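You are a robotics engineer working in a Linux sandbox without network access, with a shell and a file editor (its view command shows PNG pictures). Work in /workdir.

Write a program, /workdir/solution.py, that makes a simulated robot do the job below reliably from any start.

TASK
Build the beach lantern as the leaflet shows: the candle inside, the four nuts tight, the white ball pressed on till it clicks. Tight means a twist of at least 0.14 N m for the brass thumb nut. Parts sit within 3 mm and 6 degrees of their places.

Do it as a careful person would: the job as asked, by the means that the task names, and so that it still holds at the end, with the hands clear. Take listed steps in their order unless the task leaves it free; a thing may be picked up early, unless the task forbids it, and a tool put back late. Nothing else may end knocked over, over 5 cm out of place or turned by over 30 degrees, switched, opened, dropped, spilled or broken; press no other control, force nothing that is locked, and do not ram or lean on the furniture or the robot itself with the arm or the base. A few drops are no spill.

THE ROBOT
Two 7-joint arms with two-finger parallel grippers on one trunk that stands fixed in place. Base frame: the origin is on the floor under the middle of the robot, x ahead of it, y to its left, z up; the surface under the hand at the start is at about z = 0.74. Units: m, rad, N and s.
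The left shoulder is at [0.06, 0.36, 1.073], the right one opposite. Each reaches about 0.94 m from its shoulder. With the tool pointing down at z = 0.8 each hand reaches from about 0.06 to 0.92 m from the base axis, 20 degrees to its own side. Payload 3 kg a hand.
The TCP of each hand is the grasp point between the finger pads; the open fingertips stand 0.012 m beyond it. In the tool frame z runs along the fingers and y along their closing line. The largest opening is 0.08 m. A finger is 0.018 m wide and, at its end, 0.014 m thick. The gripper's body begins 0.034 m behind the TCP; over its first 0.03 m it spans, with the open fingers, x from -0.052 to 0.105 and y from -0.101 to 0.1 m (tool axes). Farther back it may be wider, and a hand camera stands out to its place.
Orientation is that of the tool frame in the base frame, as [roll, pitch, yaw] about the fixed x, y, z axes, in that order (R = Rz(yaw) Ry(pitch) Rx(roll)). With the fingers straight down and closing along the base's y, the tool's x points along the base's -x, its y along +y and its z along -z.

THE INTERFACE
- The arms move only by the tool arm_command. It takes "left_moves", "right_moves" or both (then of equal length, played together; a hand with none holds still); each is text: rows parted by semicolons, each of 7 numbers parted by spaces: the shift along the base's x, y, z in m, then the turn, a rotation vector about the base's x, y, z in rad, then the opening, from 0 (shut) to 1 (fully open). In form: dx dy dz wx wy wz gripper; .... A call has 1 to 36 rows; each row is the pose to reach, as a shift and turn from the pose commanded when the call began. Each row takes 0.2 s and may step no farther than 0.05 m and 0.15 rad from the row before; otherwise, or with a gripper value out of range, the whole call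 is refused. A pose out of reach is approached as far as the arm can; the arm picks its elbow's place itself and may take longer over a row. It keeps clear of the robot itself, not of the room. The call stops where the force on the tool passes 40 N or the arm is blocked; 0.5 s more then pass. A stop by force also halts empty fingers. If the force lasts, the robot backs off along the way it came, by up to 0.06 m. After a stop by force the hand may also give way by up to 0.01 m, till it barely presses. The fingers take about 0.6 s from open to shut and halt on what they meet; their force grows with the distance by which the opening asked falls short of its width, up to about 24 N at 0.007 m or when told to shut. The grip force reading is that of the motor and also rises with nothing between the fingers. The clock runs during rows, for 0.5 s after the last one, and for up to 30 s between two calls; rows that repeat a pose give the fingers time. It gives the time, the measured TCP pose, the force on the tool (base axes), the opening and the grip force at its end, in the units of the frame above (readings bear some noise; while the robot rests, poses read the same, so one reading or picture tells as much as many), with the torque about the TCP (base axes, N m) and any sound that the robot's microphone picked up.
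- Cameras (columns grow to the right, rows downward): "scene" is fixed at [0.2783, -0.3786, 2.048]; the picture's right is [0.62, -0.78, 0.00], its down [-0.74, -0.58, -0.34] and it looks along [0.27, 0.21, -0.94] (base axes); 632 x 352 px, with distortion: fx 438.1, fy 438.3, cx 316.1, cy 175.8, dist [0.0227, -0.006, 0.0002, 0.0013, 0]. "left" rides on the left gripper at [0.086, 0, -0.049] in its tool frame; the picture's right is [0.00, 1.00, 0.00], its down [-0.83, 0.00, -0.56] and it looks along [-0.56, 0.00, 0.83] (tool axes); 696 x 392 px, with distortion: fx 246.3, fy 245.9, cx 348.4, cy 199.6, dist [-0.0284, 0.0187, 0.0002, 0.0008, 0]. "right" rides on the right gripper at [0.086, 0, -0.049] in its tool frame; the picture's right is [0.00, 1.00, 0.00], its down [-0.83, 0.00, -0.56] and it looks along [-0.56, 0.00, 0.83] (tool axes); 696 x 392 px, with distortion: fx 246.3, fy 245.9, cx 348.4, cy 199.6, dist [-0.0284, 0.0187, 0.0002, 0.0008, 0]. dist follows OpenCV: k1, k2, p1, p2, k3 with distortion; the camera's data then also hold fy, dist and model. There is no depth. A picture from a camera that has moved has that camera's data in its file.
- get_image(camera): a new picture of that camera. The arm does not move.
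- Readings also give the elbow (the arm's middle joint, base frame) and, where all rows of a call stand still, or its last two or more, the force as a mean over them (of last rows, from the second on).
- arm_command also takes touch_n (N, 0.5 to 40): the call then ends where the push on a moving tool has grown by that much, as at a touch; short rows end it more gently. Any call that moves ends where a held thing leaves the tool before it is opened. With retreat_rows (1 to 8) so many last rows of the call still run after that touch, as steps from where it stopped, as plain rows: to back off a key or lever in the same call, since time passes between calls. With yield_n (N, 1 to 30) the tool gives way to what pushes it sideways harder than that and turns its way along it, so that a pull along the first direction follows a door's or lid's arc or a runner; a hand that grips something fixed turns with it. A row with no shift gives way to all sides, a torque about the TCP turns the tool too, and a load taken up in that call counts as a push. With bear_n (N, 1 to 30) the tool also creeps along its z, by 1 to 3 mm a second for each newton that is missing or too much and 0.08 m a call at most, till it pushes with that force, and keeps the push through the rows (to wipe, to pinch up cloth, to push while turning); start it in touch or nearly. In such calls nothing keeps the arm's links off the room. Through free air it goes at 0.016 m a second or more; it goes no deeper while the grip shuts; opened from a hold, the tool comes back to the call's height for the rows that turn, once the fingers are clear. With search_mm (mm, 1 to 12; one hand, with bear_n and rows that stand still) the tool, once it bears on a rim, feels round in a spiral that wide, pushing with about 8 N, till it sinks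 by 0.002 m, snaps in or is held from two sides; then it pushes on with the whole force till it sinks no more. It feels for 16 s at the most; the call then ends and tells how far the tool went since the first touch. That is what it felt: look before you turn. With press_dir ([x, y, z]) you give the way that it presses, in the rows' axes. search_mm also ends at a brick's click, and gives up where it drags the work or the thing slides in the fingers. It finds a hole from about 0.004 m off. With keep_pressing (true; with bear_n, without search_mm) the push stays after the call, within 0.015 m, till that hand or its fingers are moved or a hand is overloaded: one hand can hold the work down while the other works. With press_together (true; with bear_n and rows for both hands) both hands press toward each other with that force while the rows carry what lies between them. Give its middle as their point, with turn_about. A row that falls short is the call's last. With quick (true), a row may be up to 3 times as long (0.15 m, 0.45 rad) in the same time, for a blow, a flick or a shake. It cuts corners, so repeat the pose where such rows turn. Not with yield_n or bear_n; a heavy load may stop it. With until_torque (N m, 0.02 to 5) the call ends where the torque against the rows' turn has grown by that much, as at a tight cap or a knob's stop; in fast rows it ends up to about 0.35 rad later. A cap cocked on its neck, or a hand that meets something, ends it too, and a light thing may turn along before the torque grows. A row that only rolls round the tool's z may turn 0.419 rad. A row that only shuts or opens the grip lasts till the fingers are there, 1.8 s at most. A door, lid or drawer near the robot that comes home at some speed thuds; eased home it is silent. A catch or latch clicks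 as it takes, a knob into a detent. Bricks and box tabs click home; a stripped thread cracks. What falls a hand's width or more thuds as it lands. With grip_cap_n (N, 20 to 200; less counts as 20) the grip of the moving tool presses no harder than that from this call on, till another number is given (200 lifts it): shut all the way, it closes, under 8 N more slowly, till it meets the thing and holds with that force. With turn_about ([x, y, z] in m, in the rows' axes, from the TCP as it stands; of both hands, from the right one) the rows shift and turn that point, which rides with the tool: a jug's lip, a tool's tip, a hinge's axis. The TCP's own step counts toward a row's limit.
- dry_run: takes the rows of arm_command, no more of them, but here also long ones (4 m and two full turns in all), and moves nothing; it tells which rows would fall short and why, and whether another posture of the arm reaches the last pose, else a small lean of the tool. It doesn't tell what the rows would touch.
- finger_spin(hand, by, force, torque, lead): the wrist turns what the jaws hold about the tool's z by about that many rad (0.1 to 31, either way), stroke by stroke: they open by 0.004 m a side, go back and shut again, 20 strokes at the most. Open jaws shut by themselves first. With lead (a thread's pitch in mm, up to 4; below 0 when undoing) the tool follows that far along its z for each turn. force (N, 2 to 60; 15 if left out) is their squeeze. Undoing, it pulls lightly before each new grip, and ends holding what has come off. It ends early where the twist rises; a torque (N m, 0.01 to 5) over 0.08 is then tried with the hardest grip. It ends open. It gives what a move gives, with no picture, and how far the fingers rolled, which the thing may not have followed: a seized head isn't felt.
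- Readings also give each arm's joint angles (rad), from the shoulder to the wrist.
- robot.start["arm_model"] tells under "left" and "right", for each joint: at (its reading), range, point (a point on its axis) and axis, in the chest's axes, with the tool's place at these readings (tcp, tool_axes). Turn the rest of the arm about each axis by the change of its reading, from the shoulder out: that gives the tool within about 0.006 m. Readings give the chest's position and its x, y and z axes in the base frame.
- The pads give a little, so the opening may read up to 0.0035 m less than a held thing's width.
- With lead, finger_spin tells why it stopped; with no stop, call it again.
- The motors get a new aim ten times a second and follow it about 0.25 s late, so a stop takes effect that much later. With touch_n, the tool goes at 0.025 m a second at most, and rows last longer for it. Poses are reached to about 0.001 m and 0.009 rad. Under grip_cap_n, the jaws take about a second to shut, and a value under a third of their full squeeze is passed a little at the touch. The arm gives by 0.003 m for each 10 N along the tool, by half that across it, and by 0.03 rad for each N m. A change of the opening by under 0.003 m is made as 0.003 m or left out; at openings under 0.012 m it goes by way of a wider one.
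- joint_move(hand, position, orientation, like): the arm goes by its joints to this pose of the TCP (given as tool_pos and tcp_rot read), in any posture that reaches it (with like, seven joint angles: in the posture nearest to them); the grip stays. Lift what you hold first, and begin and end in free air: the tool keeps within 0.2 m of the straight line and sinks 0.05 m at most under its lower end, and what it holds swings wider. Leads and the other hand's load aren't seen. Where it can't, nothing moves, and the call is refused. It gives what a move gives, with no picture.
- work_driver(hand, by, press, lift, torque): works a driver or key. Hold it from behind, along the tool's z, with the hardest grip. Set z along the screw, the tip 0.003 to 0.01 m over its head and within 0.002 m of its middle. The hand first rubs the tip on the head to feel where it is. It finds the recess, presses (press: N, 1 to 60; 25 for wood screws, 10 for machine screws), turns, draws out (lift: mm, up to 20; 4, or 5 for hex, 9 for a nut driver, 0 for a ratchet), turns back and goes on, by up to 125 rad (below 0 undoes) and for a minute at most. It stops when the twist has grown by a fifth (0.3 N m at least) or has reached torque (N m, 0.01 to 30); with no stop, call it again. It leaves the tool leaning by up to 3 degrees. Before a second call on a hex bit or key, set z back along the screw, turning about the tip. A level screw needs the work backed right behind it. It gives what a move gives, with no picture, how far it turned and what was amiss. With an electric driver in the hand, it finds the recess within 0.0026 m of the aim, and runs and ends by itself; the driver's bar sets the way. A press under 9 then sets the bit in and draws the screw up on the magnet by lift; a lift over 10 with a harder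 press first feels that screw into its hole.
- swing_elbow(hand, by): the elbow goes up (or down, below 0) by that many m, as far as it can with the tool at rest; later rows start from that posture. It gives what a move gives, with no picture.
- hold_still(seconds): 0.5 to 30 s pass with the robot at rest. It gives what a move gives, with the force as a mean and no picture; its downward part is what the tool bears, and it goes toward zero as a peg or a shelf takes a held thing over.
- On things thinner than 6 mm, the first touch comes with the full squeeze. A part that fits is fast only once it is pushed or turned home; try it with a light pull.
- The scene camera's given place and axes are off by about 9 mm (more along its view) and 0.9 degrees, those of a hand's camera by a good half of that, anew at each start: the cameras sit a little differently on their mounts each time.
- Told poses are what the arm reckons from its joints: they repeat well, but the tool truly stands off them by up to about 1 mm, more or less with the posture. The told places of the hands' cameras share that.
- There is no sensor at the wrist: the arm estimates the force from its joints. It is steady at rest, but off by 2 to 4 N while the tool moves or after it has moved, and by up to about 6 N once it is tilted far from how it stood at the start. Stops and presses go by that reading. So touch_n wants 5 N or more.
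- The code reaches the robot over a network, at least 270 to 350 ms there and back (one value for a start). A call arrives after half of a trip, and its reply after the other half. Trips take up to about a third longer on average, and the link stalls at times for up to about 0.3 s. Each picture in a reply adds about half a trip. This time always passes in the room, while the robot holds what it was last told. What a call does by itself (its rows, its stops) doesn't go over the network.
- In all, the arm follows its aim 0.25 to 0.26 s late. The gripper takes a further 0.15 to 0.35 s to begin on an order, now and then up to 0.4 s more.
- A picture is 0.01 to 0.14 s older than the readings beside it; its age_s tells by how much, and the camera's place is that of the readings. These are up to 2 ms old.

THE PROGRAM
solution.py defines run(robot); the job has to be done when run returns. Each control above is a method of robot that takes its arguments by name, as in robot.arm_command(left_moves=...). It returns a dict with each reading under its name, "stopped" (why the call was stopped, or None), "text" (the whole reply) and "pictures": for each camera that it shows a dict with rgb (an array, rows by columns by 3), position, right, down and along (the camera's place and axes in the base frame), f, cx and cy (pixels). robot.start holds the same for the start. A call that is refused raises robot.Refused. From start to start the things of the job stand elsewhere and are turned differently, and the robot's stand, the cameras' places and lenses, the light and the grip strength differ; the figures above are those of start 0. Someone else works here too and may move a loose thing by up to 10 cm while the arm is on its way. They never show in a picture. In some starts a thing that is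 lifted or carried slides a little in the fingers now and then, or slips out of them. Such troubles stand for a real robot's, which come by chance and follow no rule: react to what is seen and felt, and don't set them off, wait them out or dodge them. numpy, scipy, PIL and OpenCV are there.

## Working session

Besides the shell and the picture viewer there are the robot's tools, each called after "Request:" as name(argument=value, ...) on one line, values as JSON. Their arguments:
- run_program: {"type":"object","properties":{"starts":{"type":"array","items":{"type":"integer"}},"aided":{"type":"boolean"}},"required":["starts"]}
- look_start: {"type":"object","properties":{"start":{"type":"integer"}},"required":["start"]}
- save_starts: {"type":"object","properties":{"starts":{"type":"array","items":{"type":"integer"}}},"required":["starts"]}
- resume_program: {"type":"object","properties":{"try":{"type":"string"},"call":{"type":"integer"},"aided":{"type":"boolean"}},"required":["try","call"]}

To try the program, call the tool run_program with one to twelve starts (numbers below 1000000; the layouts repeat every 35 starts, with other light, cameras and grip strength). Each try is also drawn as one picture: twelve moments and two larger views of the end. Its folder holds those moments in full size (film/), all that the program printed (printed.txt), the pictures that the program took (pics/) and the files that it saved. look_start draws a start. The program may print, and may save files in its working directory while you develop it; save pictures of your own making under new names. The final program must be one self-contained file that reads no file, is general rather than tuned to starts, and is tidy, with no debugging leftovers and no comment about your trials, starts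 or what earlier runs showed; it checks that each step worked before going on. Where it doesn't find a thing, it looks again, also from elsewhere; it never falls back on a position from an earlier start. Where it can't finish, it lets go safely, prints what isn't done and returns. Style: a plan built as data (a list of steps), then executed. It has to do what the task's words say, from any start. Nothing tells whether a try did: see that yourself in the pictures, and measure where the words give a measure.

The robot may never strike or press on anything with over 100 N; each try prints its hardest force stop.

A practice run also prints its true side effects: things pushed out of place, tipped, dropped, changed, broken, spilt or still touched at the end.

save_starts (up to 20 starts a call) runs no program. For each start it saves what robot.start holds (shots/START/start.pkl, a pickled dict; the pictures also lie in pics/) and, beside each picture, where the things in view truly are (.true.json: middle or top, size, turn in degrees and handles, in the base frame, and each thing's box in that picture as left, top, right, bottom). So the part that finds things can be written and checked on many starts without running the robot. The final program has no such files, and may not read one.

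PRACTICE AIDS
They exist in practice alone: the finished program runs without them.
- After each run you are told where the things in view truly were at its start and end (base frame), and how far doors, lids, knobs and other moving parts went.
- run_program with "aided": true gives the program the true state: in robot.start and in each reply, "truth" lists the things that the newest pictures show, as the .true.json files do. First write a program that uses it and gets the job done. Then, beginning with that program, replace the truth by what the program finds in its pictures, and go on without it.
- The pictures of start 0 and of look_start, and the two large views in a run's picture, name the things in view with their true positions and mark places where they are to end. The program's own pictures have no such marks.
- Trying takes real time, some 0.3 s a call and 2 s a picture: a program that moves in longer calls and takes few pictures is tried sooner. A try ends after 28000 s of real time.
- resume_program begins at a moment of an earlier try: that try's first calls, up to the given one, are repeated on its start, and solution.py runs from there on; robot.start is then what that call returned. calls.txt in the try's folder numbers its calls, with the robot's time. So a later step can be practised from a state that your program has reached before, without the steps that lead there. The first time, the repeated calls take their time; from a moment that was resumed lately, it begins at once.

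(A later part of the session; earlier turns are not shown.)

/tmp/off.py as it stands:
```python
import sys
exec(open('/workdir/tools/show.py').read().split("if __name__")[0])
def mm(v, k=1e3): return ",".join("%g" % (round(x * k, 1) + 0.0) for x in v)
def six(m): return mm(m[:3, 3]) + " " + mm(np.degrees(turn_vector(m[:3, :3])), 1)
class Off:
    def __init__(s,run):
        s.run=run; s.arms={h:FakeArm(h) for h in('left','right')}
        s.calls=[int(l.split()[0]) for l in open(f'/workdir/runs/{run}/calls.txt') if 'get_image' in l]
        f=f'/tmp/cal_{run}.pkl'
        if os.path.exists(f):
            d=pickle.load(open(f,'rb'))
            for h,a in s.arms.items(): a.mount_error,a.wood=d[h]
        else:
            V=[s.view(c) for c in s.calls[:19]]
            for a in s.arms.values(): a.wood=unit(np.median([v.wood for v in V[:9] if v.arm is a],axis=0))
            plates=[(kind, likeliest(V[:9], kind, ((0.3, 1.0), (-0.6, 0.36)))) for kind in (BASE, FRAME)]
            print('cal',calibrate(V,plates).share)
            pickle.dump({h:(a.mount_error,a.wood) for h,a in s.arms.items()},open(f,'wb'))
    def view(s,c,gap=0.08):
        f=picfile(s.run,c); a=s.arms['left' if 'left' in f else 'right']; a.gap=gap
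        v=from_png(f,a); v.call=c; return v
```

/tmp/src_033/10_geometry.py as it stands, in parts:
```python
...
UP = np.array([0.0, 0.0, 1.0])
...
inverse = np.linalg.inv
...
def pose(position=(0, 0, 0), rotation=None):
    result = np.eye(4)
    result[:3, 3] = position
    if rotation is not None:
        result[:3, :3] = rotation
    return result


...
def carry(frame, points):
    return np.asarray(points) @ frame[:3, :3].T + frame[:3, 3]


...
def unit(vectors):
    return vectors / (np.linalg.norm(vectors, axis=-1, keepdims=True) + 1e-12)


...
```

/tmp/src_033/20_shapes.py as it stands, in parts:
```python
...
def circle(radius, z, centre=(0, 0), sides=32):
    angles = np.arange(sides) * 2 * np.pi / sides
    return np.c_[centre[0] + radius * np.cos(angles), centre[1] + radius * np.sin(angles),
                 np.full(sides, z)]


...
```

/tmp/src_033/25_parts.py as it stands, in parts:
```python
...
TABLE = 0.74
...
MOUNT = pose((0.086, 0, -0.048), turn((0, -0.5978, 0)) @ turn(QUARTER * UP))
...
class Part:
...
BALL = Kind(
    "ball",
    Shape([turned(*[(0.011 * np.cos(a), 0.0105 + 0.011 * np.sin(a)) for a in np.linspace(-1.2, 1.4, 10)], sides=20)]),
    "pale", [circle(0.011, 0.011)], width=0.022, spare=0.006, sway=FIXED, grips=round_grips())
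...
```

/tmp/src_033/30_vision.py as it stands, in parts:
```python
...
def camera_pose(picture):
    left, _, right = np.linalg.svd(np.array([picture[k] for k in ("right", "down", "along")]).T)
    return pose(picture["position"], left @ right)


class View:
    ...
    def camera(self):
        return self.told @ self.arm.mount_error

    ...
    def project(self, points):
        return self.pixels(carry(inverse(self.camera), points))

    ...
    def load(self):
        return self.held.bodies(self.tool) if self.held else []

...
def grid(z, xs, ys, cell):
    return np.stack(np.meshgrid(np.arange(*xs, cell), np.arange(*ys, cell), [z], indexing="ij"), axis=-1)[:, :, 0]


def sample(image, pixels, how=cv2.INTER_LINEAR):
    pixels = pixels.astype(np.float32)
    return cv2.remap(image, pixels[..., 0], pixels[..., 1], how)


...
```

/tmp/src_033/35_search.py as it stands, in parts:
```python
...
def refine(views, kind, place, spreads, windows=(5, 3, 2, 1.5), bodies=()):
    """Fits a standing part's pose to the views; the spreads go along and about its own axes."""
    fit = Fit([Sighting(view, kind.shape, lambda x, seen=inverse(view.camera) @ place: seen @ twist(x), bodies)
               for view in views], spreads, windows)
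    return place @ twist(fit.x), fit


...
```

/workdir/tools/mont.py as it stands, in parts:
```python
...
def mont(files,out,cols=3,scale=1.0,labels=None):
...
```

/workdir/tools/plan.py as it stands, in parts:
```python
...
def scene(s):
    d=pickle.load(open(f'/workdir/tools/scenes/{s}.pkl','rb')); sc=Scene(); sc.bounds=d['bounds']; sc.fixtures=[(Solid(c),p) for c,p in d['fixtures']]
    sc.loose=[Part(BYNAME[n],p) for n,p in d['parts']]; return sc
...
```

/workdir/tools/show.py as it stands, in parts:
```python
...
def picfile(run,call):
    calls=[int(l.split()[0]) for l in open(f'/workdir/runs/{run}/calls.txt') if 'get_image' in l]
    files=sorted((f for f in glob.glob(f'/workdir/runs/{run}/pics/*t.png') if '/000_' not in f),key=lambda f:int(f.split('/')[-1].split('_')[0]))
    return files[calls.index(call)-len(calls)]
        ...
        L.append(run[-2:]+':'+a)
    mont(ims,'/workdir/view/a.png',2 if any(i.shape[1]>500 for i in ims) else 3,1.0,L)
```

```bash
cd /workdir; cat src/35_search.py; cat tools/build.py; cat tools/data.py | head -60
```

```text
# ---------------------------------------------------------------------------------------------
# Searching the table
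# ---------------------------------------------------------------------------------------------

CELL = 0.002


def from_above(views, images, masks, points):
    """The mean, over the views, of what their images show at the points; near views count more."""
    total = weights = 0
    for view, image, mask in zip(views, images, masks):
        pixels = view.project(points)
        weight = sample(mask.astype(np.float32), pixels) * 0.1 / ((points - view.camera[:3, 3]) ** 2).sum(axis=-1)
        total, weights = total + weight * sample(image.astype(np.float32), pixels), weights + weight
    return total / (weights + 0.05)


def stencil(marks, yaw, cell):
    """A filter that takes the mean round an outline, and in its holes, from the mean within it."""
    reach = int(np.linalg.norm(marks[0][:, :2], axis=1).max() / cell) + 7
    zones = np.zeros((2 * reach + 1, 2 * reach + 1), np.uint8)
    for k, loop in enumerate(marks):
        cells = carry(upright(0, 0, 0, yaw), loop)[:, 1::-1] / cell + reach
        cv2.fillPoly(zones, [(cells * 16).round().astype(np.int32)], 2 if k else 1, shift=4)
    away = ndimage.distance_transform_edt(zones == 0)
    others = [zone / zone.sum() for zone in ((away > 1.2) & (away < 5.2), zones == 2) if zone.any()]
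    return ((zones == 1) / (zones == 1).sum() - np.mean(others, axis=0)).astype(np.float32)


def matches(image, points, marks, yaws, cell):
    """Scores and poses at which an image from above matches the marks, best first."""
    scores = np.empty((len(yaws), *image.shape), np.float32)
    for k, yaw in enumerate(yaws):
        scores[k] = cv2.filter2D(image.astype(np.float32), -1, stencil(marks, yaw, cell), borderType=cv2.BORDER_REPLICATE)
    found = []
    for k, yaw in enumerate(yaws):
        tops = cv2.dilate(scores.take(range(k - 4, k + 5), axis=0, mode="wrap").max(axis=0), np.ones((9, 9)))
        found += [(scores[k, i, j], upright(*points[i, j] - marks[0][0, 2] * UP, yaw))
                  for i, j in np.argwhere((scores[k] == tops) & (tops > 0.05))]
    return sorted(found, key=lambda pair: -pair[0])


def candidates(views, kind, bounds, bodies=(), yaws=None):
    """Scores and poses of the places that have a kind's colour in its outline, best first."""
    points = grid(TABLE + kind.rest + kind.marks[0][0, 2], *bounds, CELL)
    masks = [view.clear_of(view.hand + list(bodies)) for view in views]
    tint = from_above(views, (view.tint(kind.tint) for view in views), masks, points)
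    if yaws is None:
        yaws = np.arange(0, 2 * np.pi / kind.turns, 0.06) if kind.turns else [0.0]
    return matches(tint, points, kind.marks, yaws, CELL)


def likeliest(views, kind, bounds, yaws=None):
    """The pose of a large thing that has to be there."""
    for _, place in candidates(views, kind, bounds, yaws=yaws):
        return place
    raise Trouble(f"the {kind.name} is not to be seen")


def refine(views, kind, place, spreads, windows=(5, 3, 2, 1.5), bodies=()):
    """Fits a standing part's pose to the views; the spreads go along and about its own axes."""
    fit = Fit([Sighting(view, kind.shape, lambda x, seen=inverse(view.camera) @ place: seen @ twist(x), bodies)
               for view in views], spreads, windows)
    return place @ twist(fit.x), fit


def refine_together(views, parts, about, spreads, windows, around):
    """Fits one level shift and turn, about a pose, to parts that stand fast together."""
    def sighting(view, part):
        seen, offset = inverse(view.camera) @ about, inverse(about) @ part.place
        blockers = [body for other in around if other is not part and other.kind is not BASE for body in other.bodies()]
        blockers += view.load
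        return Sighting(view, part.kind.shape, lambda x: seen @ upright(x[0], x[1], 0, x[2]) @ offset, blockers)

    fit = Fit([sighting(view, part) for view in views for part in parts], spreads, windows)
    return about @ upright(fit.x[0], fit.x[1], 0, fit.x[2]) @ inverse(about), fit


def rises(profile, reach):
    """By how much a profile rises at each row; it counts as zero past its ends."""
    return np.correlate(profile, np.sign(np.arange(-reach, reach + 1)) / reach, "same")


def refine_held_pane(view, place):
    """A held pane's pose in the tool's frame.

    It shows edge-on, so three corners along one line of the picture tell how it has slid and swung:
    two where its colour ends, and one between them where its lit top ends.
    """
    tool = inverse(view.camera) @ view.tool

    def fitted(start, spreads, windows):
        return twist(Fit([Sighting(view, EDGE_ON, lambda x: tool @ twist(x) @ start)], spreads, windows).x) @ start

    place = fitted(place, (FIXED, 0.002, FIXED, 0.008, FIXED, 0.006), (12, 8, 5, 3, 2))
    half = 0.041 * np.sign(place[0, 0])
    far, near, low = corners = carry(place, [(-half, 0, 0.099), (half, 0, 0.099), (half, 0, 0)])
    path = view.pixels(carry(tool, np.vstack([np.linspace(2 * low - near, near), np.linspace(near, 3 * far - 2 * near)])))
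    rows = np.arange(len(view.light))
    line = np.c_[np.interp(rows, path[:, 1], path[:, 0]), rows]
    colour = sample(view.light, np.array([line + (k, 0) for k in (-1, 0, 1)])).mean(axis=0)
    red, green, blue = np.log(colour / view.wood + 0.01).T
    signs = (ramp(-rises(green - red - 0.5, 3), 0, 0.8), ramp(np.minimum(rises(green, 3), rises(green, 24)), 0, 0.6),
             ramp(rises(2 * green - red - blue, 3), 0, 0.5))
    slides = np.array(list(itertools.product(np.arange(-3, 4) * 0.001, [0], np.arange(-50, 51) * 0.0004)))

    def best_slide(swing):
        shown = view.pixels(carry(tool, (corners @ turn((0, swing, 0)).T)[:, None] + slides))[..., 1]
        scores = sum(np.interp(row, rows, sign) for row, sign in zip(shown, signs))
        scores -= 0.15 * np.log1p(slides ** 2 @ (0.0007 ** -2, 0, 0.004 ** -2) + (swing / 0.04) ** 2)
        return scores.max(), twist((*slides[scores.argmax()], 0, swing, 0)) @ place

    _, found = max(map(best_slide, np.arange(-75, 76) * 0.004), key=lambda option: option[0])
    return fitted(found, (0.0005, 0.0005, 0.001, 0.004, 0.015, 0.004), (2.5, 2, 1.5))


def refine_held(view, kind, place):
    """A held part's pose in the tool's frame: about as it was, or else slid down and swung."""
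    if kind is PANE:
        return refine_held_pane(view, place)
    tool = inverse(view.camera) @ view.tool
    down = -view.tool[2, :3]

    def attempt(start, spreads, windows):
        sighting = Sighting(view, kind.shape, lambda x: tool @ twist(x) @ start)
        fit = Fit([sighting], spreads, windows)
        return sighting.support(fit.x) - 0.01 * fit.surprise, twist(fit.x) @ start

    middle = Part(kind, place).middle
    lever = np.cross(middle, down)[1]
    swings = np.sign(lever) * np.arange(0, 0.3, 0.07) if abs(lever) > 0.012 else [0]
    options = [attempt(place, (0.0007, 0.0005, 0.0004, 0.006, min(kind.sway, 0.006), 0.006), (4, 3, 2, 1.5))]
    for slide, swing in itertools.product(np.arange(0, 0.02, 0.003), swings):
        start = twist((0, 0, 0, 0, swing, 0)) @ shifted(place, slide * down)
        if carry(start, kind.shape.wire)[:, 2].min() < FINGER_TIP - 0.001:
            score, found = attempt(start, (0.0015, 0.0005, 0.002, 0.006, kind.sway, 0.006), (6, 4, 3, 2, 1.5))
            options.append((score - 0.05 - 3 * abs(slide) - abs(swing), found))
    return max(options, key=lambda option: option[0])[1]


def bore_darkness(views, place):
    """How much darker than the face round it a nut's bore looks, where a view sees a face."""
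    scores = []
    for view, (height, outward) in itertools.product(views, ((NUT.shape.height, 1), (0, -1))):
        rings = view.project(carry(place, [circle(radius, height, sides=12) for radius in (0.001, 0.0058)]))
        if outward * unit(view.camera[:3, 3] - place[:3, 3]) @ place[:3, 2] > 0.35 and view.inside(rings).all():
            bore, face = np.median(sample(view.light, rings).sum(axis=-1), axis=1)
            scores.append(np.clip(1 - bore / (face + 1e-6), -0.3, 1))
    return sum(scores) / (len(scores) + 0.5)


def shows_countersink(view, place):
    """Whether a nut has its underside up: the countersink there streaks the face beyond the dark bore."""
    offsets = grid(0, (-0.007, 0.007), (-0.007, 0.007), 0.0002)
    middle = carry(place, NUT.shape.height * UP)
    light = sample(view.light, view.project(middle + offsets), cv2.INTER_CUBIC).sum(axis=-1)
    radii = np.linalg.norm(offsets, axis=-1)
    shade = np.maximum(light / np.median(light[(radii > 0.005) & (radii < 0.006)]), 0)
    bore = (shade < max(0.25, 1.1 * shade[radii < 0.003].min() + 0.01)) & (radii < 0.005)
    offsets -= offsets[bore].mean(axis=0)
    ring = np.abs(np.linalg.norm(offsets, axis=-1) - 0.0036) < 0.0006
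    beyond = unit(offsets) @ unit((middle - view.camera[:3, 3]) * (1, 1, 0))
    far, near = (np.log(shade[ring & (side * beyond > 0.4)] + 0.05) for side in (1, -1))
    return np.abs(far - np.median(far)).mean() - np.abs(near - np.median(near)).mean() > 0.12


def best_fit(views, kind, starts, spreads, bodies, windows=None):
    """The score, the pose and the fit that come out best from some starting poses."""
    fits = [refine(views, kind, start, spreads, windows or kind.windows, bodies) for start in starts]
    return max(((fit.share + (0.5 * bore_darkness(views, found) if kind is NUT else 0), found, fit) for found, fit in fits),
               key=lambda option: option[0])


def refine_lying_post(views, spot, bodies):
    """The best fit of a post that lies about there: on the table, on its rack, or with an end on each."""
    flat = leaning(POST, spot, yaw_of(spot), QUARTER)
    starts = [flat, shifted(flat, POST.rest * UP)] + [leaning(POST, spot, yaw_of(spot) + k * np.pi, 1.43) for k in (0, 1)]
    return best_fit(views, POST, starts, (0.003, 0.004, 0.004, 0.06, 0.06, 0.05), bodies, (6, 4, 3, 2, 1.5))[1:]


def refine_found(views, kind, place, bodies):
    """The best fit of a part whose colour shows about there, whether it stands or has toppled."""
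    if kind is LYING_POST:
        return refine_lying_post(views, place, bodies)
    starts = [place]
    if kind.shape is POST.shape:
        starts = [by_grooves(views, upright(*place[:2, 3], TABLE + z)) for z in (POST.rest, 0)]
    elif kind is NUT:
        starts += [shifted(place, STRIP.shape.height * UP)]
    seen = replace(kind, shape=kind.crown) if kind.crown else kind
    score, found, fit = best_fit(views, seen, starts, (0.008, 0.008, *kind.play), bodies)
    if kind is PANE and 0.3 < score < 0.8:
        # A pane that has dropped back into its rack may ride on one end of the slot.
        starts = [found @ twist((-0.09 * pitch, 0, 0.008, 0, pitch, 0)) for pitch in (-0.17, 0.17)]
        other = best_fit(views, seen, starts, (0.008, 0.008, *ASKEW, 0.1), bodies)
    elif kind in (BASE, FRAME) and score < 0.8:
        # A plate that has been dropped may have come to lie on something.
        starts = [resting(kind, found @ pose(rotation=turn(lean * heading(yaw))))
                  for lean in (0.12, 0.35) for yaw in np.arange(6) * np.pi / 3]
        other = best_fit(views, kind, starts, (0.008, 0.008, 0.006, 0.1, 0.1, 0.1), bodies, (12, 8, *kind.windows))
    elif kind.falls and score < (1 if kind is NUT else 0.8):
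        starts = [shifted(leaning(kind, place, yaw, lean), 0.008 * (kind is LYING_HOOD) * heading(yaw))
                  for lean in kind.falls for yaw in np.arange(12) * np.pi / 6]
        windows = kind.windows if kind is NUT else (10, 8, *kind.windows)
        other = best_fit(views, kind, starts, (0.004, 0.004, 0.2 * kind.waist, 0.1, 0.1, FIXED), bodies, windows)
    else:
        return found, fit
    return other[1:] if other[0] > score + 0.13 and lean_of(other[1]) > kind.slack + 0.13 * (kind is NUT) else (found, fit)


def find(views, kind, count, bounds, bodies):
    """Up to so many poses at which both the colour and the edges of a kind of part show."""
    found = []
    options = candidates(views, kind, bounds, bodies, yaws=[0.0] if kind.turns == 1 else None)
    for score, place in options[:36 if kind is PANE else count + 3]:
        if score > (0.08 if kind is PANE else max(0.3, 0.4 * options[0][0])):
            near = [view for view in views if view.inside(view.project(place[:3, 3]), 10)]
            near = sorted(near, key=lambda view: apart(view.camera, place))[:10] or views[:1]
            hiding = [(solid, at) for solid, at in bodies if apart(at, place) < 0.15]
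            place, fit = refine_found(near, kind, place, hiding)
            if fit.share > kind.proof:
                found.append((fit.share + (kind is not PANE) * score, place))
    chosen = []
    for _, place in sorted(found, key=lambda pair: -pair[0]):
        if all(apart(place, other) > (0.04 if kind is PANE else 0.015) for other in chosen):
            chosen.append(place)
    for other in OTHERWISE.get(kind, ()):
        if len(chosen) < count:
            known = [body for place in chosen for body in Part(kind, place).bodies()]
            chosen += [place for place in find(views, other, count - len(chosen), bounds, list(bodies) + known)
                       if all(apart(place, there) > 0.015 for there in chosen)]
    return chosen[:count]


def by_grooves(views, place):
    """A post's pose from the pattern on its top, turned so that the grooves face its x and y."""
    x, y, z = carry(place, POST.shape.height * UP)
    points = grid(z, (x - 0.02, x + 0.02), (y - 0.02, y + 0.02), 0.0005)
    blues = [view.light[..., 2] for view in views]
    images = (np.minimum(blue / (np.percentile(sample(blue, view.project(points)), 93) + 1e-3), 1)
              for blue, view in zip(blues, views))
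    top = from_above(views, images, [view.clear_of(view.hand) for view in views], points)
    options = matches(top, points, POST_TOP, np.arange(0, 2 * np.pi, 0.05), 0.0005)
    return options[0][1] if options else place


def calibrate(views, plates):
    """Fits each camera's true place on its hand together with the places of the blue plates.

    Each arm also errs a little about where its hand is, which must not be laid on its camera.
    """
    arms = list(dict.fromkeys(view.arm for view in views))

    def frame(view, number):
        own, plate = 9 * arms.index(view.arm), 9 * len(arms) + 6 * number
        return lambda x: (inverse(shifted(view.told, x[own + 6:own + 9]) @ twist(x[own:own + 6]))
                          @ plates[number][1] @ twist(x[plate:plate + 6]))

    spreads = ([0.01] * 6 + [0.0015, 0.0015, 0.0003]) * len(arms) + [0.02, 0.02, 0.0002, 0.001, 0.001, 0.1] * len(plates)
    start = None
    for some in ([view for view in views if view.tool[2, 3] > 1], views, views):
        fit = Fit([Sighting(view, kind.shape, frame(view, k)) for view in some for k, (kind, _) in enumerate(plates)],
                  spreads, (14, 10, 6, 4, 2, 1.5), start)
        start = fit.x
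    for k, arm in enumerate(arms):
        arm.mount_error = twist(fit.x[9 * k:9 * k + 6])
    return fit


def table_bounds(views):
    """The table's front edge and its right and left edges: the strongest long lines near them."""
    points = grid(TABLE, (0.2, 1.0), (-0.72, 0.54), CELL)
    masks = [view.clear_of(view.hand) for view in views]
    seen = from_above(views, masks, masks, points)
    colour = np.dstack([np.log(from_above(views, [view.light[..., k] for view in views], masks, points)
                               / (seen + 1e-3) + 0.01) for k in range(3)])
    colour[seen < 0.6] = np.nan

    def edge(strips, places, low, high):
        change = np.linalg.norm(np.nan_to_num(strips[4:] - strips[:-4]).mean(axis=1), axis=-1)
        places = places[2:-2]
        return places[(change * (places > low) * (places < high)).argmax()]

    xs, ys = points[:, 0, 0], points[0, :, 1]
    lengthwise = colour[xs > 0.4].swapaxes(0, 1)
    return (edge(colour[:, np.abs(ys) < 0.4], xs, 0.2, 0.42),
            edge(lengthwise, ys, -0.72, -0.45), edge(lengthwise, ys, 0.28, 0.54))


def find_leaflet(views):
    """The leaflet's pose: its edges tell how far off it stands, and its white foot how far aside."""
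    place = likeliest(views, LEAFLET, ((0.6, 1.1), (-0.45, 0.35)), np.linspace(-0.15, 0.15, 11))
    masks = [view.clear_of(view.hand) for view in views]
    ys = np.arange(-0.4, 0.4, CELL)
    for _ in range(2):
        place, _ = refine(views, LEAFLET, place, (0.02, 0.003, FIXED, FIXED, FIXED, 0.05), (12, 8, 5, 3, 2))
        foot = carry(place, np.c_[np.full(len(ys), 0.002), ys, np.full(len(ys), 0.003)])[None]
        white = from_above(views, (view.tint("pale") for view in views), masks, foot)[0]
        place = place @ pose((0, ys[ndimage.uniform_filter1d(white, int(0.418 / CELL)).argmax()], 0))
    return place


def find_strip(views, leaflet):
    """The pose of the low wooden strip in front of the leaflet, or None."""
    x, y = leaflet[:2, 3]
    for _, place in candidates(views, STRIP, ((0.6, x), (y - 0.15, y + 0.15)), Part(LEAFLET, leaflet).bodies(),
                               np.linspace(-0.5, 0.5, 21))[:1]:
        place, fit = refine(views, STRIP, place, (0.005, 0.005, FIXED, FIXED, FIXED, 0.05))
        return place if fit.share > 0.6 else None
"""build.py [final] [stop=N] [from=RUNDIR:STEP] [extra=file]"""
import sys,glob,pickle,base64,zlib
o=dict((a.split('=',1)+[1])[:2] for a in sys.argv[1:])
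s=''.join(open(f).read() for f in sorted(glob.glob('/workdir/src/*.py')))
if 'final' not in o:
    d=open('/workdir/dev/95_dev.py').read()
    if 'stop' in o: d=d.replace('STOP_AFTER = None','STOP_AFTER = '+o['stop'])
    if 'from' in o:
        r,k=o['from'].split(':'); calls,state=pickle.load(open(f'/workdir/runs/{r}/dev.pkl','rb'))['states'][int(k)]
        d=d.replace('RESUME = None','RESUME = %r'%base64.b64encode(zlib.compress(pickle.dumps((int(k),calls,state)))))
        print('resume',r,'call',calls)
    if 'extra' in o: s+=open(o['extra']).read()
    s+=d
open('/workdir/solution.py','w').write(s); compile(s,'solution.py','exec')
import pickle,sys,glob,time,os
sys.path.insert(0,'/workdir/tools')
exec(''.join(open(f).read() for f in sorted(glob.glob('/workdir/src/*.py'))))
from mont import mont
np.set_printoptions(precision=3,suppress=True,linewidth=200)
SETS={s:'007' for s in (0,1,3,9,11,21)}; SETS.update({s:'008' for s in (4,7,10,13,16,19,22,25,27,30,32)})
class FakeArm:
    def __init__(s,name): s.name=name; s.gap=0.08; s.mount=MOUNT; s.mount_error=np.eye(4); s.held=None; s.wood=unit(np.array([1.0,0.62,0.27]))
def load(s,cal=True):
    log,truth=pickle.load(open(f'/workdir/runs/{SETS[s]}_start{s}/log.pkl','rb'))
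    arms={h:FakeArm(h) for h in('left','right')}; V=[]
    for tag,h,c,r in log:
        if tag not in('survey','cal'): continue
        arms[h].gap=r[h+'_finger_gap']; v=View(c,arms[h]); v.tag=tag; v.h=h; v.r=r; V.append(v)
    if cal:
        E=pickle.load(open('/workdir/tools/E2.pkl','rb'))
        for h in arms: arms[h].mount_error=twist(E[s,h])
    return V,arms,truth
def tp(truth,n,k=0):
    t=[t for t in truth if t['name']==n][k]; return upright(*t['centre'][:2],t['foot_top_z'][0],np.radians(t['yaw']))
def bgr(v): return (v.light**(1/2.2)*255+0.5).astype(np.uint8)[:,:,::-1].copy()
def rot(im): return cv2.rotate(im,cv2.ROTATE_180)
import json
def from_png(f,arm):
    c=json.load(open(f.replace('.png','.json'))); c['rgb']=cv2.imread(f)[:,:,::-1].copy(); return View(c,arm)
def overlay(v,items,half=45,scale=6,gain=1.2,centre=None,blockers=()):
    """items: (shape, world pose)"""
    P=[]
    for sh,pl in items:
        s=Sighting(v,sh,lambda x:inverse(v.camera)@pl,blockers); P.append(s.predict(None))
    P=np.vstack(P)
    c=np.round((P.min(0)+P.max(0))/2) if centre is None else np.array(centre,float)
    if half is None: half=int(np.ptp(P,axis=0).max()/2+8); scale=480/(2*half+1)
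    im=cv2.getRectSubPix(np.clip(bgr(v)*gain,0,255).astype('u1'),(2*half+1,2*half+1),tuple(c.astype(float)))
    im=cv2.resize(im,None,fx=scale,fy=scale,interpolation=cv2.INTER_CUBIC)
    for p in P: cv2.circle(im,tuple((((p-c+half+0.5)*scale-0.5)*4).round().astype(int)),4,(255,0,255),-1,cv2.LINE_AA,2)
    return rot(im)
```

```bash
cd /workdir; nproc; cat tools/replay.py; cat tools/sub.py; sed -n 1,200p dev/95_dev.py; ls exp; ls runs | grep -E "163|start(163)"; python3 -c "
import json,glob
f=sorted(glob.glob('shots/*/pics/*scene.true.json'))[0]
for t in (json.load(open(f)) if isinstance(json.load(open(f)),list) else json.load(open(f)).get('things',[])):
    if 'ball' in t.get('name',''): print(t)
"
```

```text
2
"""replay.py RUN...: the real Builder fed with the nearest stored picture of a finished run"""
exec(open('/workdir/tools/data.py').read())
import json
UPTO=int(os.environ.get('UPTO',99))
THREAD_START=-1
def job(run):
    files=sorted((f for f in glob.glob(f'/workdir/runs/{run}/pics/*t.png') if '/000_' not in f),key=lambda f:int(f.split('/')[-1].split('_')[0]))
    def pic(f):
        d=json.load(open(f[:-4]+'.json')); d['rgb']=cv2.imread(f)[...,::-1]; return d
    tools=[camera_pose(json.load(open(f[:-4]+'.json')))@inverse(MOUNT) for f in files]
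    class R:
        start={f'{h}_{k}':v for h in('left','right') for k,v in (('tool_pos',[0.55,0.15 if h=='left' else -0.35,1.07]),('tcp_rot',[np.pi,0,np.pi]),('finger_gap',0.08),('joint angles',[0]*7))}
    R.start['pictures']={h:dict(zip(('right','down','along','position'),(stance(R.start[h+'_tool_pos'])@MOUNT)[:3].T)) for h in ('left','right')}
    at=[0]; out=[]
    def play(s,poses,**o):
        s.tool=s.reading=poses[-1]; s.gap=s.opening; return False
    def look(s):
        if s.held and s.opening==0: s.gap=s.held.kind.width
        c=[(np.linalg.norm((tools[k]-s.tool)[:3,3])+0.03*np.linalg.norm(turn_vector(tools[k][:3,:3]@s.tool[:3,:3].T))+0.0004*abs(k-at[0]),k) for k in range(max(0,at[0]-1),min(len(files),at[0]+25)) if s.name in files[k].split('/')[-1]]
        d,k=min(c)
        if d>0.03: out.append('lost%d/%.0f'%(k,d*1e3))
        at[0]=k+1; v=View(pic(files[k]),s); s.tool=s.reading=v.tool; return v
    def spin(s,*a): s.opening=s.gap=NUT.opening; s.look(); return 0.1,True
    Arm.play=play; Arm.look=look; Arm.untwist=lambda *a:0; Arm.holds=lambda s:s.held is not None; Arm.spin=spin
    b=Builder(R); t0=time.time()
    for name,action,*args in plan()[:UPTO]:
        if args and args[0].kind is NUT: args[0].sure=-1
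        try: action(b,*args); out.append('.')
        except Trouble as e: out.append('FAIL %s: %s'%(name,e))
    if UPTO<99:
        d=open('/workdir/dev/95_dev.py').read(); exec(d[d.index('def dump_state'):d.index('def load_state')],globals())
        st=dump_state(b); st['arms']=[{k:a[k] for k in('mount_error','wood')} for a in st['arms']]
        os.makedirs(f'/workdir/runs/state_{run}',exist_ok=True); pickle.dump(dict(states={UPTO:(0,st)}),open(f'/workdir/runs/state_{run}/dev.pkl','wb'))
    return '%s %s %.0fs'%(run,''.join(out),time.time()-t0)
if __name__=='__main__':
    import multiprocessing as mp
    for r in mp.Pool(2).imap(job,sys.argv[1:]): print(r,flush=True)
def sub(p,*pairs):
    p=p if p.startswith('/') else '/workdir/src/'+p; s=open(p).read()
    for a,b in zip(pairs[::2],pairs[1::2]):
        assert a in s,(p,a); s=s.replace(a,b,1)
    open(p,'w').write(s)
def between(p,start,end,new):
    p=p if p.startswith('/') else '/workdir/src/'+p; s=open(p).read(); a=s.index(start); b=s.index(end,a+1) if end else len(s)
    open(p,'w').write(s[:a]+new+s[b:])


# ---- dev harness ----
import resource, pickle, base64, zlib, time, traceback
np.set_printoptions(precision=4, suppress=True, linewidth=200)
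BYNAME = {k.name: k for k in (BASE, ROD, CUP, CANDLE, POST, PANE, FRAME, NUT, HOOD, BALL, LEAFLET, STRIP)}
LATER = 0
RESUME = None
STOP_AFTER = None
DEV = dict(calls=0, t=0.0, fits=[], states={})

def log(*a):
    with open("log.txt", "a") as f:
        print("[%d %.0f]" % (DEV["calls"], DEV["t"]), *a, file=f)

class Counted:
    def __init__(s, robot): s.robot = robot; s.start = robot.start; s.Refused = robot.Refused
    def __getattr__(s, name):
        def call(**k):
            r = getattr(s.robot, name)(**k); DEV["calls"] += 1; DEV["t"] = r.get("t", DEV["t"])
            if name == "get_image":
                for p in r["pictures"].values(): p["call"] = DEV["calls"]
            else:
                h = k.get("hand") or ("left" if "left_moves" in k else "right")
                opts = {a: b for a, b in k.items() if not a.endswith("_moves") and a not in ("hand", "position", "orientation", "like", "lead", "force")}
                extra = {a: b for a, b in r.items() if not a.startswith(("left", "right", "chest", "stopped", "head")) and a not in ("t", "text", "pictures", "truth")}
                DEV.setdefault("trace", []).append((DEV["calls"], h, name, r[h + "_tool_pos"], r[h + "_tcp_rot"], r[h + "_elbow"], r[h + "_joint angles"], r[h + "_contact_force"], r[h + "_finger_gap"]))
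                for key in [key for key in extra if key.startswith(("hardest", "stops so far"))]:
                    if DEV.get(key) == extra[key]: del extra[key]
                    else: DEV[key] = extra[key]
                if set(opts) - {"touch_n"} or r.get("stopped") or extra:
                    why = r.get("stopped") or ""
                    log(h[0].upper(), "" if name == "arm_command" else name, opts if opts != {"touch_n": 6} else "", mm(r[h + "_tool_pos"]), "F", mm(r[h + "_contact_force"], 1),
                        "gap", r[h + "_finger_gap"], "TOUCH" if "as much as was asked" in why else why, extra or "")
            if r.get("truth"):
                DEV["truth"] = r["truth"]; DEV.setdefault("truths", {})[DEV["calls"]] = r["truth"] if name == "get_image" else None
            return r
        return call

_view_init = View.__init__
def _vi(self, picture, arm):
    _view_init(self, picture, arm); self.call = picture.get("call")
View.__init__ = _vi

def mm(v, k=1e3): return ",".join("%g" % (round(x * k, 1) + 0.0) for x in v)
def six(m): return mm(m[:3, 3]) + " " + mm(np.degrees(turn_vector(m[:3, :3])), 1)
def vinfo(v): return (v.call, v.arm.name, v.gap, v.arm.mount_error, v.arm.wood)
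_refine, _refine_held = refine, refine_held
def refine(views, kind, place, spreads, windows=(5, 3, 2, 1.5), bodies=()):
    out, fit = _refine(views, kind, place, spreads, windows, bodies)
    if len(views) < 4 and DEV.get("on") and not DEV.get("quiet"):
        DEV["fits"].append(("stand", [vinfo(v) for v in views], kind.name, place, out))
        log("f%d" % (len(DEV["fits"]) - 1), kind.name, mm(out[:3, 3]), "y%.1f" % np.degrees(yaw_of(out)), "d%.1f" % (1e3 * apart(place, out)), "sh %.2f" % fit.shares[-1], fit.count)
    return out, fit
def refine_held(view, kind, place):
    out = _refine_held(view, kind, place)
    DEV["fits"].append(("held", [vinfo(view)], kind.name, view.tool @ place, view.tool @ out))
    log("f%d" % (len(DEV["fits"]) - 1), "held", kind.name, "d", six(out @ inverse(place)), "gap", view.gap)
    return out
_together = refine_together
def refine_together(views, parts, about, spreads, windows, around):
    change, fit = _together(views, parts, about, spreads, windows, around)
    DEV["fits"].append(("group", [vinfo(v) for v in views], [(p.kind.name, change @ p.place) for p in parts], [(p.kind.name, p.place) for p in around if p not in parts], None))
    w = change @ about
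    if not DEV.get("quiet"): log("f%d" % (len(DEV["fits"]) - 1), "lantern" if spreads[0] > 0.002 else "guide", mm(w[:2, 3]), "y%.1f" % np.degrees(yaw_of(w)), "d", mm((w - about)[:2, 3]), "sh %.2f" % fit.share, fit.count)
    return change, fit
_identify = Scene.identify
def _id(self, views, held=()):
    on = DEV.get("on"); DEV["on"] = False
    _identify(self, views, held); DEV["on"] = on
    DEV.setdefault("surveys", []).append([vinfo(v) for v in views])
    log("FOUND", " ".join("%s:%.0f,%.0f" % (p.kind.name[-4:] + ("" if p.stands else "/%.2f" % lean_of(p.place)), *p.place[:2, 3] * 1e3) for p in self.loose))
Scene.identify = _id
def _quiet(f, tell):
    def g(*a):
        q = DEV.get("quiet"); DEV["quiet"] = True
        try: out = f(*a)
        finally: DEV["quiet"] = q
        if not q and DEV.get("on"): tell(out, *a)
        return out
    return g
refine_found = _quiet(refine_found, lambda out, views, kind, *a: log("found %s %s lean %.2f sh %.2f" % (kind.name, mm(out[0][:3, 3]), lean_of(out[0]), out[1].share)))
_righting = best_righting
def best_righting(scene, arms, part):
    t = _righting(scene, arms, part)
    if t:
        a, b = t.part.place @ t.grip, t.goal @ t.grip
        log("RIGHTING", part.kind.name, t.arm.name, "cost %.1f lean %.2f>%.2f" % (t.cost, lean_of(t.part.place), lean_of(t.goal)), *("| %s z %s bend %.2f roll %.2f turn %.2f" % (mm(p[:3, 3]), mm(p[:3, 2], 1), q.bend, q.roll, q.turn) for p in (a, b) for q in [t.arm.posture(p)]))
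    return t
Scene.find_lantern = _quiet(Scene.find_lantern, lambda out, sc, *a: log("f%d" % (len(DEV["fits"]) - 1), "LANTERN", mm(sc.origin[:2, 3]), "y%.1f" % np.degrees(yaw_of(sc.origin))))
_offer = Builder.offer
def _of(self, seat):
    arm = _offer(self, seat); log("PROUD %s %.1f" % (seat.kind.name, 1e3 * (arm.tool[2, 3] - DEV["seated"][2, 3]))); return arm
Builder.offer = _of
_filled = Scene.shows_filled
def _fi(self, views, seat):
    DEV["quiet"] = True
    place = self.origin @ seat.place
    out, fit = _refine(views, seat.kind, place, (0.001, 0.001, 0.001, FIXED, FIXED, FIXED), (3, 2, 1.5), [b for p in self.lantern for b in p.bodies()])
    DEV["fits"].append(("stand", [vinfo(v) for v in views], seat.kind.name, place, out))
    ok = _filled(self, views, seat); DEV["quiet"] = False
    log("f%d" % (len(DEV["fits"]) - 1), "FILLED", seat.kind.name, ok, "%.2f" % fit.share, np.round(fit.shares, 2), fit.count, "d", mm((out - place)[:3, 3])); return ok
Scene.shows_filled = _fi
_line_up = Builder.line_up
def _lu(self, *a):
    s = _line_up(self, *a); DEV["seated"] = s; log("seated", mm(s[:3, 3]), "left to go", mm((s[:3, 3] - a[0].tool[:3, 3])[:2]), "rot", mm(np.degrees(turn_vector(s[:3, :3] @ a[0].tool[:3, :3].T)), 1), a[3] if any(a[3]) else ""); return s
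Builder.line_up = _lu

def dump_state(b):
    sc = b.scene
    P = lambda p: {**vars(p), "kind": p.kind.name}
    return dict(arms=[{k: v for k, v in vars(a).items() if k not in ("robot", "reply", "held")} for a in b.arms],
                loose=[P(p) for p in sc.loose], lantern=[P(p) for p in sc.lantern],
                fixtures=[(s.corners, p) for s, p in sc.fixtures],
                overviews=b.overviews, rest={k: v for k, v in vars(sc).items() if k not in ("loose", "lantern", "fixtures", "unseen")})
def load_state(b, d):
    sc = b.scene
    P = lambda p: Part(**{**p, "kind": BYNAME[p["kind"]]})
    for a, v in zip(b.arms, d["arms"]): vars(a).update(v)
    sc.loose = [P(p) for p in d["loose"]]; sc.lantern = [P(p) for p in d["lantern"]]
    sc.fixtures = [(Solid(c), p) for c, p in d["fixtures"]]; vars(sc).update(d["rest"]); b.overviews = d.get("overviews", 1)

def _wrap(k, name, action):
    def step(b, *args):
        log("STEP", k, name)
        try:
            action(b, *args)
            DEV["states"][k + 1] = (DEV["calls"], dump_state(b))
        except Exception as e:
            log("RAISED", repr(e) if isinstance(e, Trouble) else traceback.format_exc()); raise
        finally:
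            DEV["on"] = True
            pickle.dump(DEV, open("dev.pkl", "wb"))
    return step
_plan, _run = plan, run
def run(robot):
    steps = [(name, _wrap(k, name, action), *rest) for k, (name, action, *rest) in enumerate(_plan())]
    first = 0
    if RESUME:
        first, calls, state = pickle.loads(zlib.decompress(base64.b64decode(RESUME)))
        DEV["calls"] = calls; DEV["on"] = True
        init = Builder.__init__
        def resumed(self, robot):
            pics = {h: robot.get_image(camera=h) for h in ("left", "right")}
            robot.start = {**robot.robot.hold_still(seconds=0.5), "pictures": {h: r["pictures"][h] for h, r in pics.items()}}
            init(self, robot); load_state(self, state)
            if LATER:
                DEV["calls"] = LATER
                for a in self.arms: a.note(robot.start); a.tool = a.reading @ a.bias
                self.look_again()
            for _, _, *rest in steps[:first]:
                for seat in rest:
                    seat.part = min((p for p in self.scene.lantern if p.kind is seat.kind), key=lambda p: apart(p.place, self.scene.origin @ seat.place))
        Builder.__init__ = resumed
    globals()["plan"] = lambda: steps[first:STOP_AFTER] + steps[-1:] * bool(STOP_AFTER)
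    _run(Counted(robot))
    log("END", resource.getrusage(resource.RUSAGE_SELF).ru_maxrss // 1024, "MB")
drops.py
e1.py
e2.py
e3.py
e4.py
e5.py
elbow.py
hand.py
jm.py
lib0.py
nut.py
right.py
tilts.py
026_start163
027_start163
028_start163
```

```bash
cd /workdir; (UPTO=22 timeout 500 python3 tools/replay.py 033_start227 033_start229 > /tmp/replay.out 2>&1 &) ; sleep 3; cat exp/right.py | head -70; ls shots | head -3; ls shots/0/pics; grep -A14 -i '"name": ".*ball' shots/0/pics/*scene.true.json | tr -d ' \n' | cut -c1-500
```

```text
def tell(b, word):
    seen = {}
    for c, T in list(DEV.get("truths", {}).items())[-60:]:
        for t in (T or []) if c > DEV["calls"] - 24 else []:
            if word in t["name"]:
                seen[tuple(np.round(t["centre"][:2], 2))] = (t["centre"], t.get("tilt"))
    log("TRUE", word, list(seen.values()))


def topple(b, kind, swing, rng):
    sc = b.scene
    best = []
    for part in [p for p in sc.of_kind(kind) if p.stands][:2]:
        judge, body = Judge(sc, part), Clutter(fixed_together(kind.shape.solids))
        spots = free_spots(sc, part)[:3]
        takes = sorted(((judge.rate(a, part.settled @ g), k, a, g) for a in b.arms for k, g in enumerate(kind.grips)
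                        if kind is POST or g[2, 2] > -0.86), key=lambda t: t[0])[:8]
        for cost, _, arm, g in takes:
            for sense, spot, yaw in itertools.product((1, -1), spots, rng.uniform(0, 6.28, 5)):
                leave = untilted(g)
                tilt = np.arctan2(np.cross(g[:3, 1], UP) @ g[:3, 2], -g[2, 2]) + sense * swing
                goal = resting(kind, stance(spot[:3, 3], yaw, tilt) @ inverse(g))
                goal = shifted(goal, max(0, 0.008 - headroom(HAND_BODY, goal @ g)) * UP)
                far = resting(kind, leaning(kind, pose(Part(kind, goal).middle), np.arctan2(*goal[1::-1, 2]), QUARTER)) @ pose(0.03 * UP)
                if carry(goal, kind.shape.wire)[:, 2].min() < TABLE + 0.012 and judge.clutter.room(body, far) > 0.02:
                    best.append((cost + judge.rate(arm, goal @ g) + rng.uniform(0, 1.5), len(best), Transfer(0, arm, part, g, goal)))
    cost, _, t = min(best or [(np.inf, 0, None)])
    if cost == np.inf:
        return log("NO TOPPLE", kind.name)
    b.pick(t)
    b.set_down(t.arm, t.goal @ t.grip)


def upset(b):
    if not DEV.get("upset"):
        DEV["upset"] = True
        rng = np.random.default_rng(int(b.scene.loose[0].place[0, 3] * 1e6))
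        topple(b, POST, 0.6, rng)
        topple(b, HOOD, 1.45, rng)
        b.look_again()
    tell(b, "post"); tell(b, "hood")


def right(b, kind, word):
    for _ in range(3):
        parts = [p for p in b.scene.of_kind(kind) if not p.stands]
        if parts:
            b.stand_up(parts[0]); tell(b, word)
    if b.scene.missing(kind) and not DEV.get("miss" + word):
        DEV["miss" + word] = True
        raise Trouble("missing " + word)


def flip(b):
    if not DEV.get("flip"):
        DEV["flip"] = True
        nuts = b.scene.of_kind(NUT)
        if all(p.stands for p in nuts):
            p = min(nuts, key=lambda p: apart(p.place, pose((0.62, -0.15, 0))))
            p.place = overturned(NUT, p.place)
    right(b, NUT, "nut")


def _guard(f):
    def g(b, *a):
        DEV["n", f.__name__, len(a) and a[-1]] = n = DEV.get(("n", f.__name__, len(a) and a[-1]), 0) + 1
        if n < 3:
            b.put_back()
0
1
10
000_left.json
000_left.png
000_left.true.json
000_right.json
000_right.png
000_right.true.json
000_scene.json
000_scene.png
000_scene.true.json
```

```bash
cd /workdir; cat > /tmp/hole.py <<'EOF'
exec(open('/tmp/off.py').read())
def find_hole(view, middle):
    """How clearly a ball's hole shows in a view, and the direction in which it points."""
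    sight = unit(view.camera[:3, 3] - middle)
    frame = pose(middle, Rotation.align_vectors([sight], [UP])[0].as_matrix())
    tilts = grid(0, (-1.2, 1.2), (-1.2, 1.2), 0.04).reshape(-1, 3)
    turns = Rotation.from_rotvec(tilts[np.linalg.norm(tilts, axis=1) < 1.1]).as_matrix()

    def brightness(angle):
        loop = 0.011 * circle(np.sin(angle), np.cos(angle), sides=12)
        return np.log(sample(view.light, view.project(carry(frame, loop @ turns.swapaxes(1, 2))), cv2.INTER_CUBIC).sum(axis=-1).clip(0.003))

    scores = np.sort(brightness(0.38), axis=1)[:, 1:6].mean(axis=1) - (brightness(0.07) + brightness(0.17)).mean(axis=1) / 2
    return scores.max(), frame[:3, :3] @ turns[scores.argmax(), :, 2]
def ballview(o,c):
    v=o.view(c,0.034)
    best=None
    for h in (0.02,0.06):
        g=v.tool@pose((0,0,0)); pl=pose((g[0,3],g[1,3],TABLE))
        p,f=refine([v],BALL,pl,(0.004,0.004,*BALL.play),(8,5,3,2,1.5))
        return v,p,f
if __name__=='__main__':
    ims=[];L=[]
    for run in sys.argv[1:]:
        o=Off(run)
        for c in o.calls:
            if c<480: continue
            t=camera_pose(json.load(open(picfile(run,c)[:-4]+'.json')))@inverse(MOUNT)
            if not (0.765<t[2,3]<0.82): continue
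            v,p,f=ballview(o,c)
            if f.share<0.4: continue
            m=Part(BALL,p).middle; s,d=find_hole(v,m)
            print(run,c,'z %.3f'%t[2,3],mm(p[:2,3]),'sh %.2f'%f.share,'score %.2f'%s,d,'off %.2f'%np.arccos(d@unit(v.camera[:3,3]-m)))
            px=v.project(m); q=v.project(m+0.011*d)
            im=cv2.resize(cv2.getRectSubPix(np.clip(bgr(v)*1.5,0,255).astype('u1'),(65,65),tuple(px.astype(float))),None,fx=2.5,fy=2.5,interpolation=cv2.INTER_CUBIC)
            cv2.circle(im,tuple(((q-px+32.5)*2.5).astype(int)),2,(255,0,255),-1); ims.append(rot(im)); L.append('%d %.2f'%(c,s))
    mont(ims,'/workdir/view/a.png',8,1.0,L)
EOF
timeout 400 python3 /tmp/hole.py 033_start229 033_start227 028_start163
```

```text
cal 0.9369842460615154
033_start229 551 z 0.801 790.5,-411.3 sh 0.40 score 2.09 [-0.526  0.102  0.844] off 0.25
033_start229 570 z 0.813 609.7,-268.2 sh 0.90 score -0.04 [-0.141  0.186  0.972] off 0.78
033_start229 572 z 0.774 609.5,-268.2 sh 0.97 score 0.21 [-0.925 -0.016  0.38 ] off 0.91
033_start229 603 z 0.813 698.6,-245.9 sh 0.97 score 0.47 [-0.06  -0.997  0.048] off 0.88
033_start229 605 z 0.774 698.8,-246 sh 0.88 score 1.15 [-0.18  -0.982  0.054] off 0.64
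033_start229 693 z 0.814 700,-245.5 sh 0.80 score 0.87 [-0.175 -0.984  0.03 ] off 0.92
033_start229 695 z 0.774 699.6,-245.8 sh 0.94 score 1.03 [-0.218 -0.975  0.034] off 0.72
033_start229 782 z 0.814 700.1,-246.1 sh 0.70 score 0.49 [-0.132 -0.991  0.005] off 0.96
033_start229 784 z 0.774 699.8,-246.7 sh 0.97 score 1.03 [-0.173 -0.985  0.007] off 0.76
033_start229 872 z 0.814 699.9,-246.3 sh 0.77 score 0.77 [-0.18  -0.982 -0.06 ] off 1.01
033_start229 874 z 0.772 699.4,-246.8 sh 0.94 score 1.15 [-0.151 -0.987  0.051] off 0.72
033_start229 962 z 0.814 700.3,-246.5 sh 0.80 score 0.73 [-0.152 -0.987 -0.042] off 1.00
033_start229 964 z 0.774 700.3,-246.9 sh 0.97 score 1.05 [-0.137 -0.99   0.021] off 0.76
033_start229 1051 z 0.813 700.8,-247.8 sh 0.87 score 0.60 [-0.131 -0.991  0.005] off 0.96
033_start229 1053 z 0.773 700.4,-248.3 sh 0.97 score 0.97 [-0.139 -0.99   0.022] off 0.76
033_start229 1141 z 0.814 700.7,-248.2 sh 0.73 score 0.64 [-0.132 -0.991  0.004] off 0.96
033_start229 1143 z 0.773 700.7,-248.5 sh 0.88 score 1.04 [-0.138 -0.99   0.017] off 0.76
033_start229 1263 z 0.813 701.6,-248.6 sh 0.67 score 0.64 [-0.067 -0.997  0.026] off 0.96
033_start229 1265 z 0.774 701.7,-248.6 sh 0.91 score 1.02 [-0.136 -0.99   0.023] off 0.76
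033_start229 1353 z 0.814 702.7,-248.3 sh 0.70 score 0.27 [-0.272 -0.962  0.023] off 1.09
033_start229 1355 z 0.773 704.8,-245.5 sh 0.47 score 0.06 [-0.78   0.571  0.258] off 1.10
033_start229 1443 z 0.814 702.5,-247.6 sh 0.67 score 0.22 [-0.221 -0.973  0.061] off 1.08
033_start229 1445 z 0.774 702.1,-247.7 sh 0.76 score 0.39 [-0.177 -0.984 -0.034] off 1.08
cal 0.9046881053855095
033_start227 480 z 0.776 814.4,-162 sh 0.56 score 3.61 [-0.749  0.198  0.632] off 0.20
033_start227 515 z 0.816 881.2,-349.6 sh 0.41 score 3.10 [-0.758 -0.457  0.465] off 0.23
033_start227 517 z 0.776 874.9,-352.3 sh 0.47 score 1.92 [-0.644 -0.542  0.54 ] off 0.16
033_start227 529 z 0.815 717.7,-252.5 sh 0.43 score 3.54 [-0.318 -0.094  0.943] off 0.31
033_start227 531 z 0.776 721.1,-249.1 sh 0.41 score 3.26 [-0.67  -0.431  0.605] off 0.06
033_start227 608 z 0.801 719.3,-507.1 sh 0.47 score 2.24 [0.277 0.341 0.898] off 0.56
033_start227 627 z 0.814 735.8,-404.2 sh 1.00 score 0.05 [-0.404 -0.915  0.006] off 0.97
033_start227 629 z 0.774 735.8,-404.4 sh 0.91 score 0.22 [-0.728  0.312  0.61 ] off 0.93
Traceback (most recent call last):
  File "/tmp/hole.py", line 25, in <module>
    o=Off(run)
  File "<string>", line 14, in __init__
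  File "<string>", line 20, in view
  File "<string>", line 11, in picfile
IndexError: list index out of range
```

View /workdir/view/a.png

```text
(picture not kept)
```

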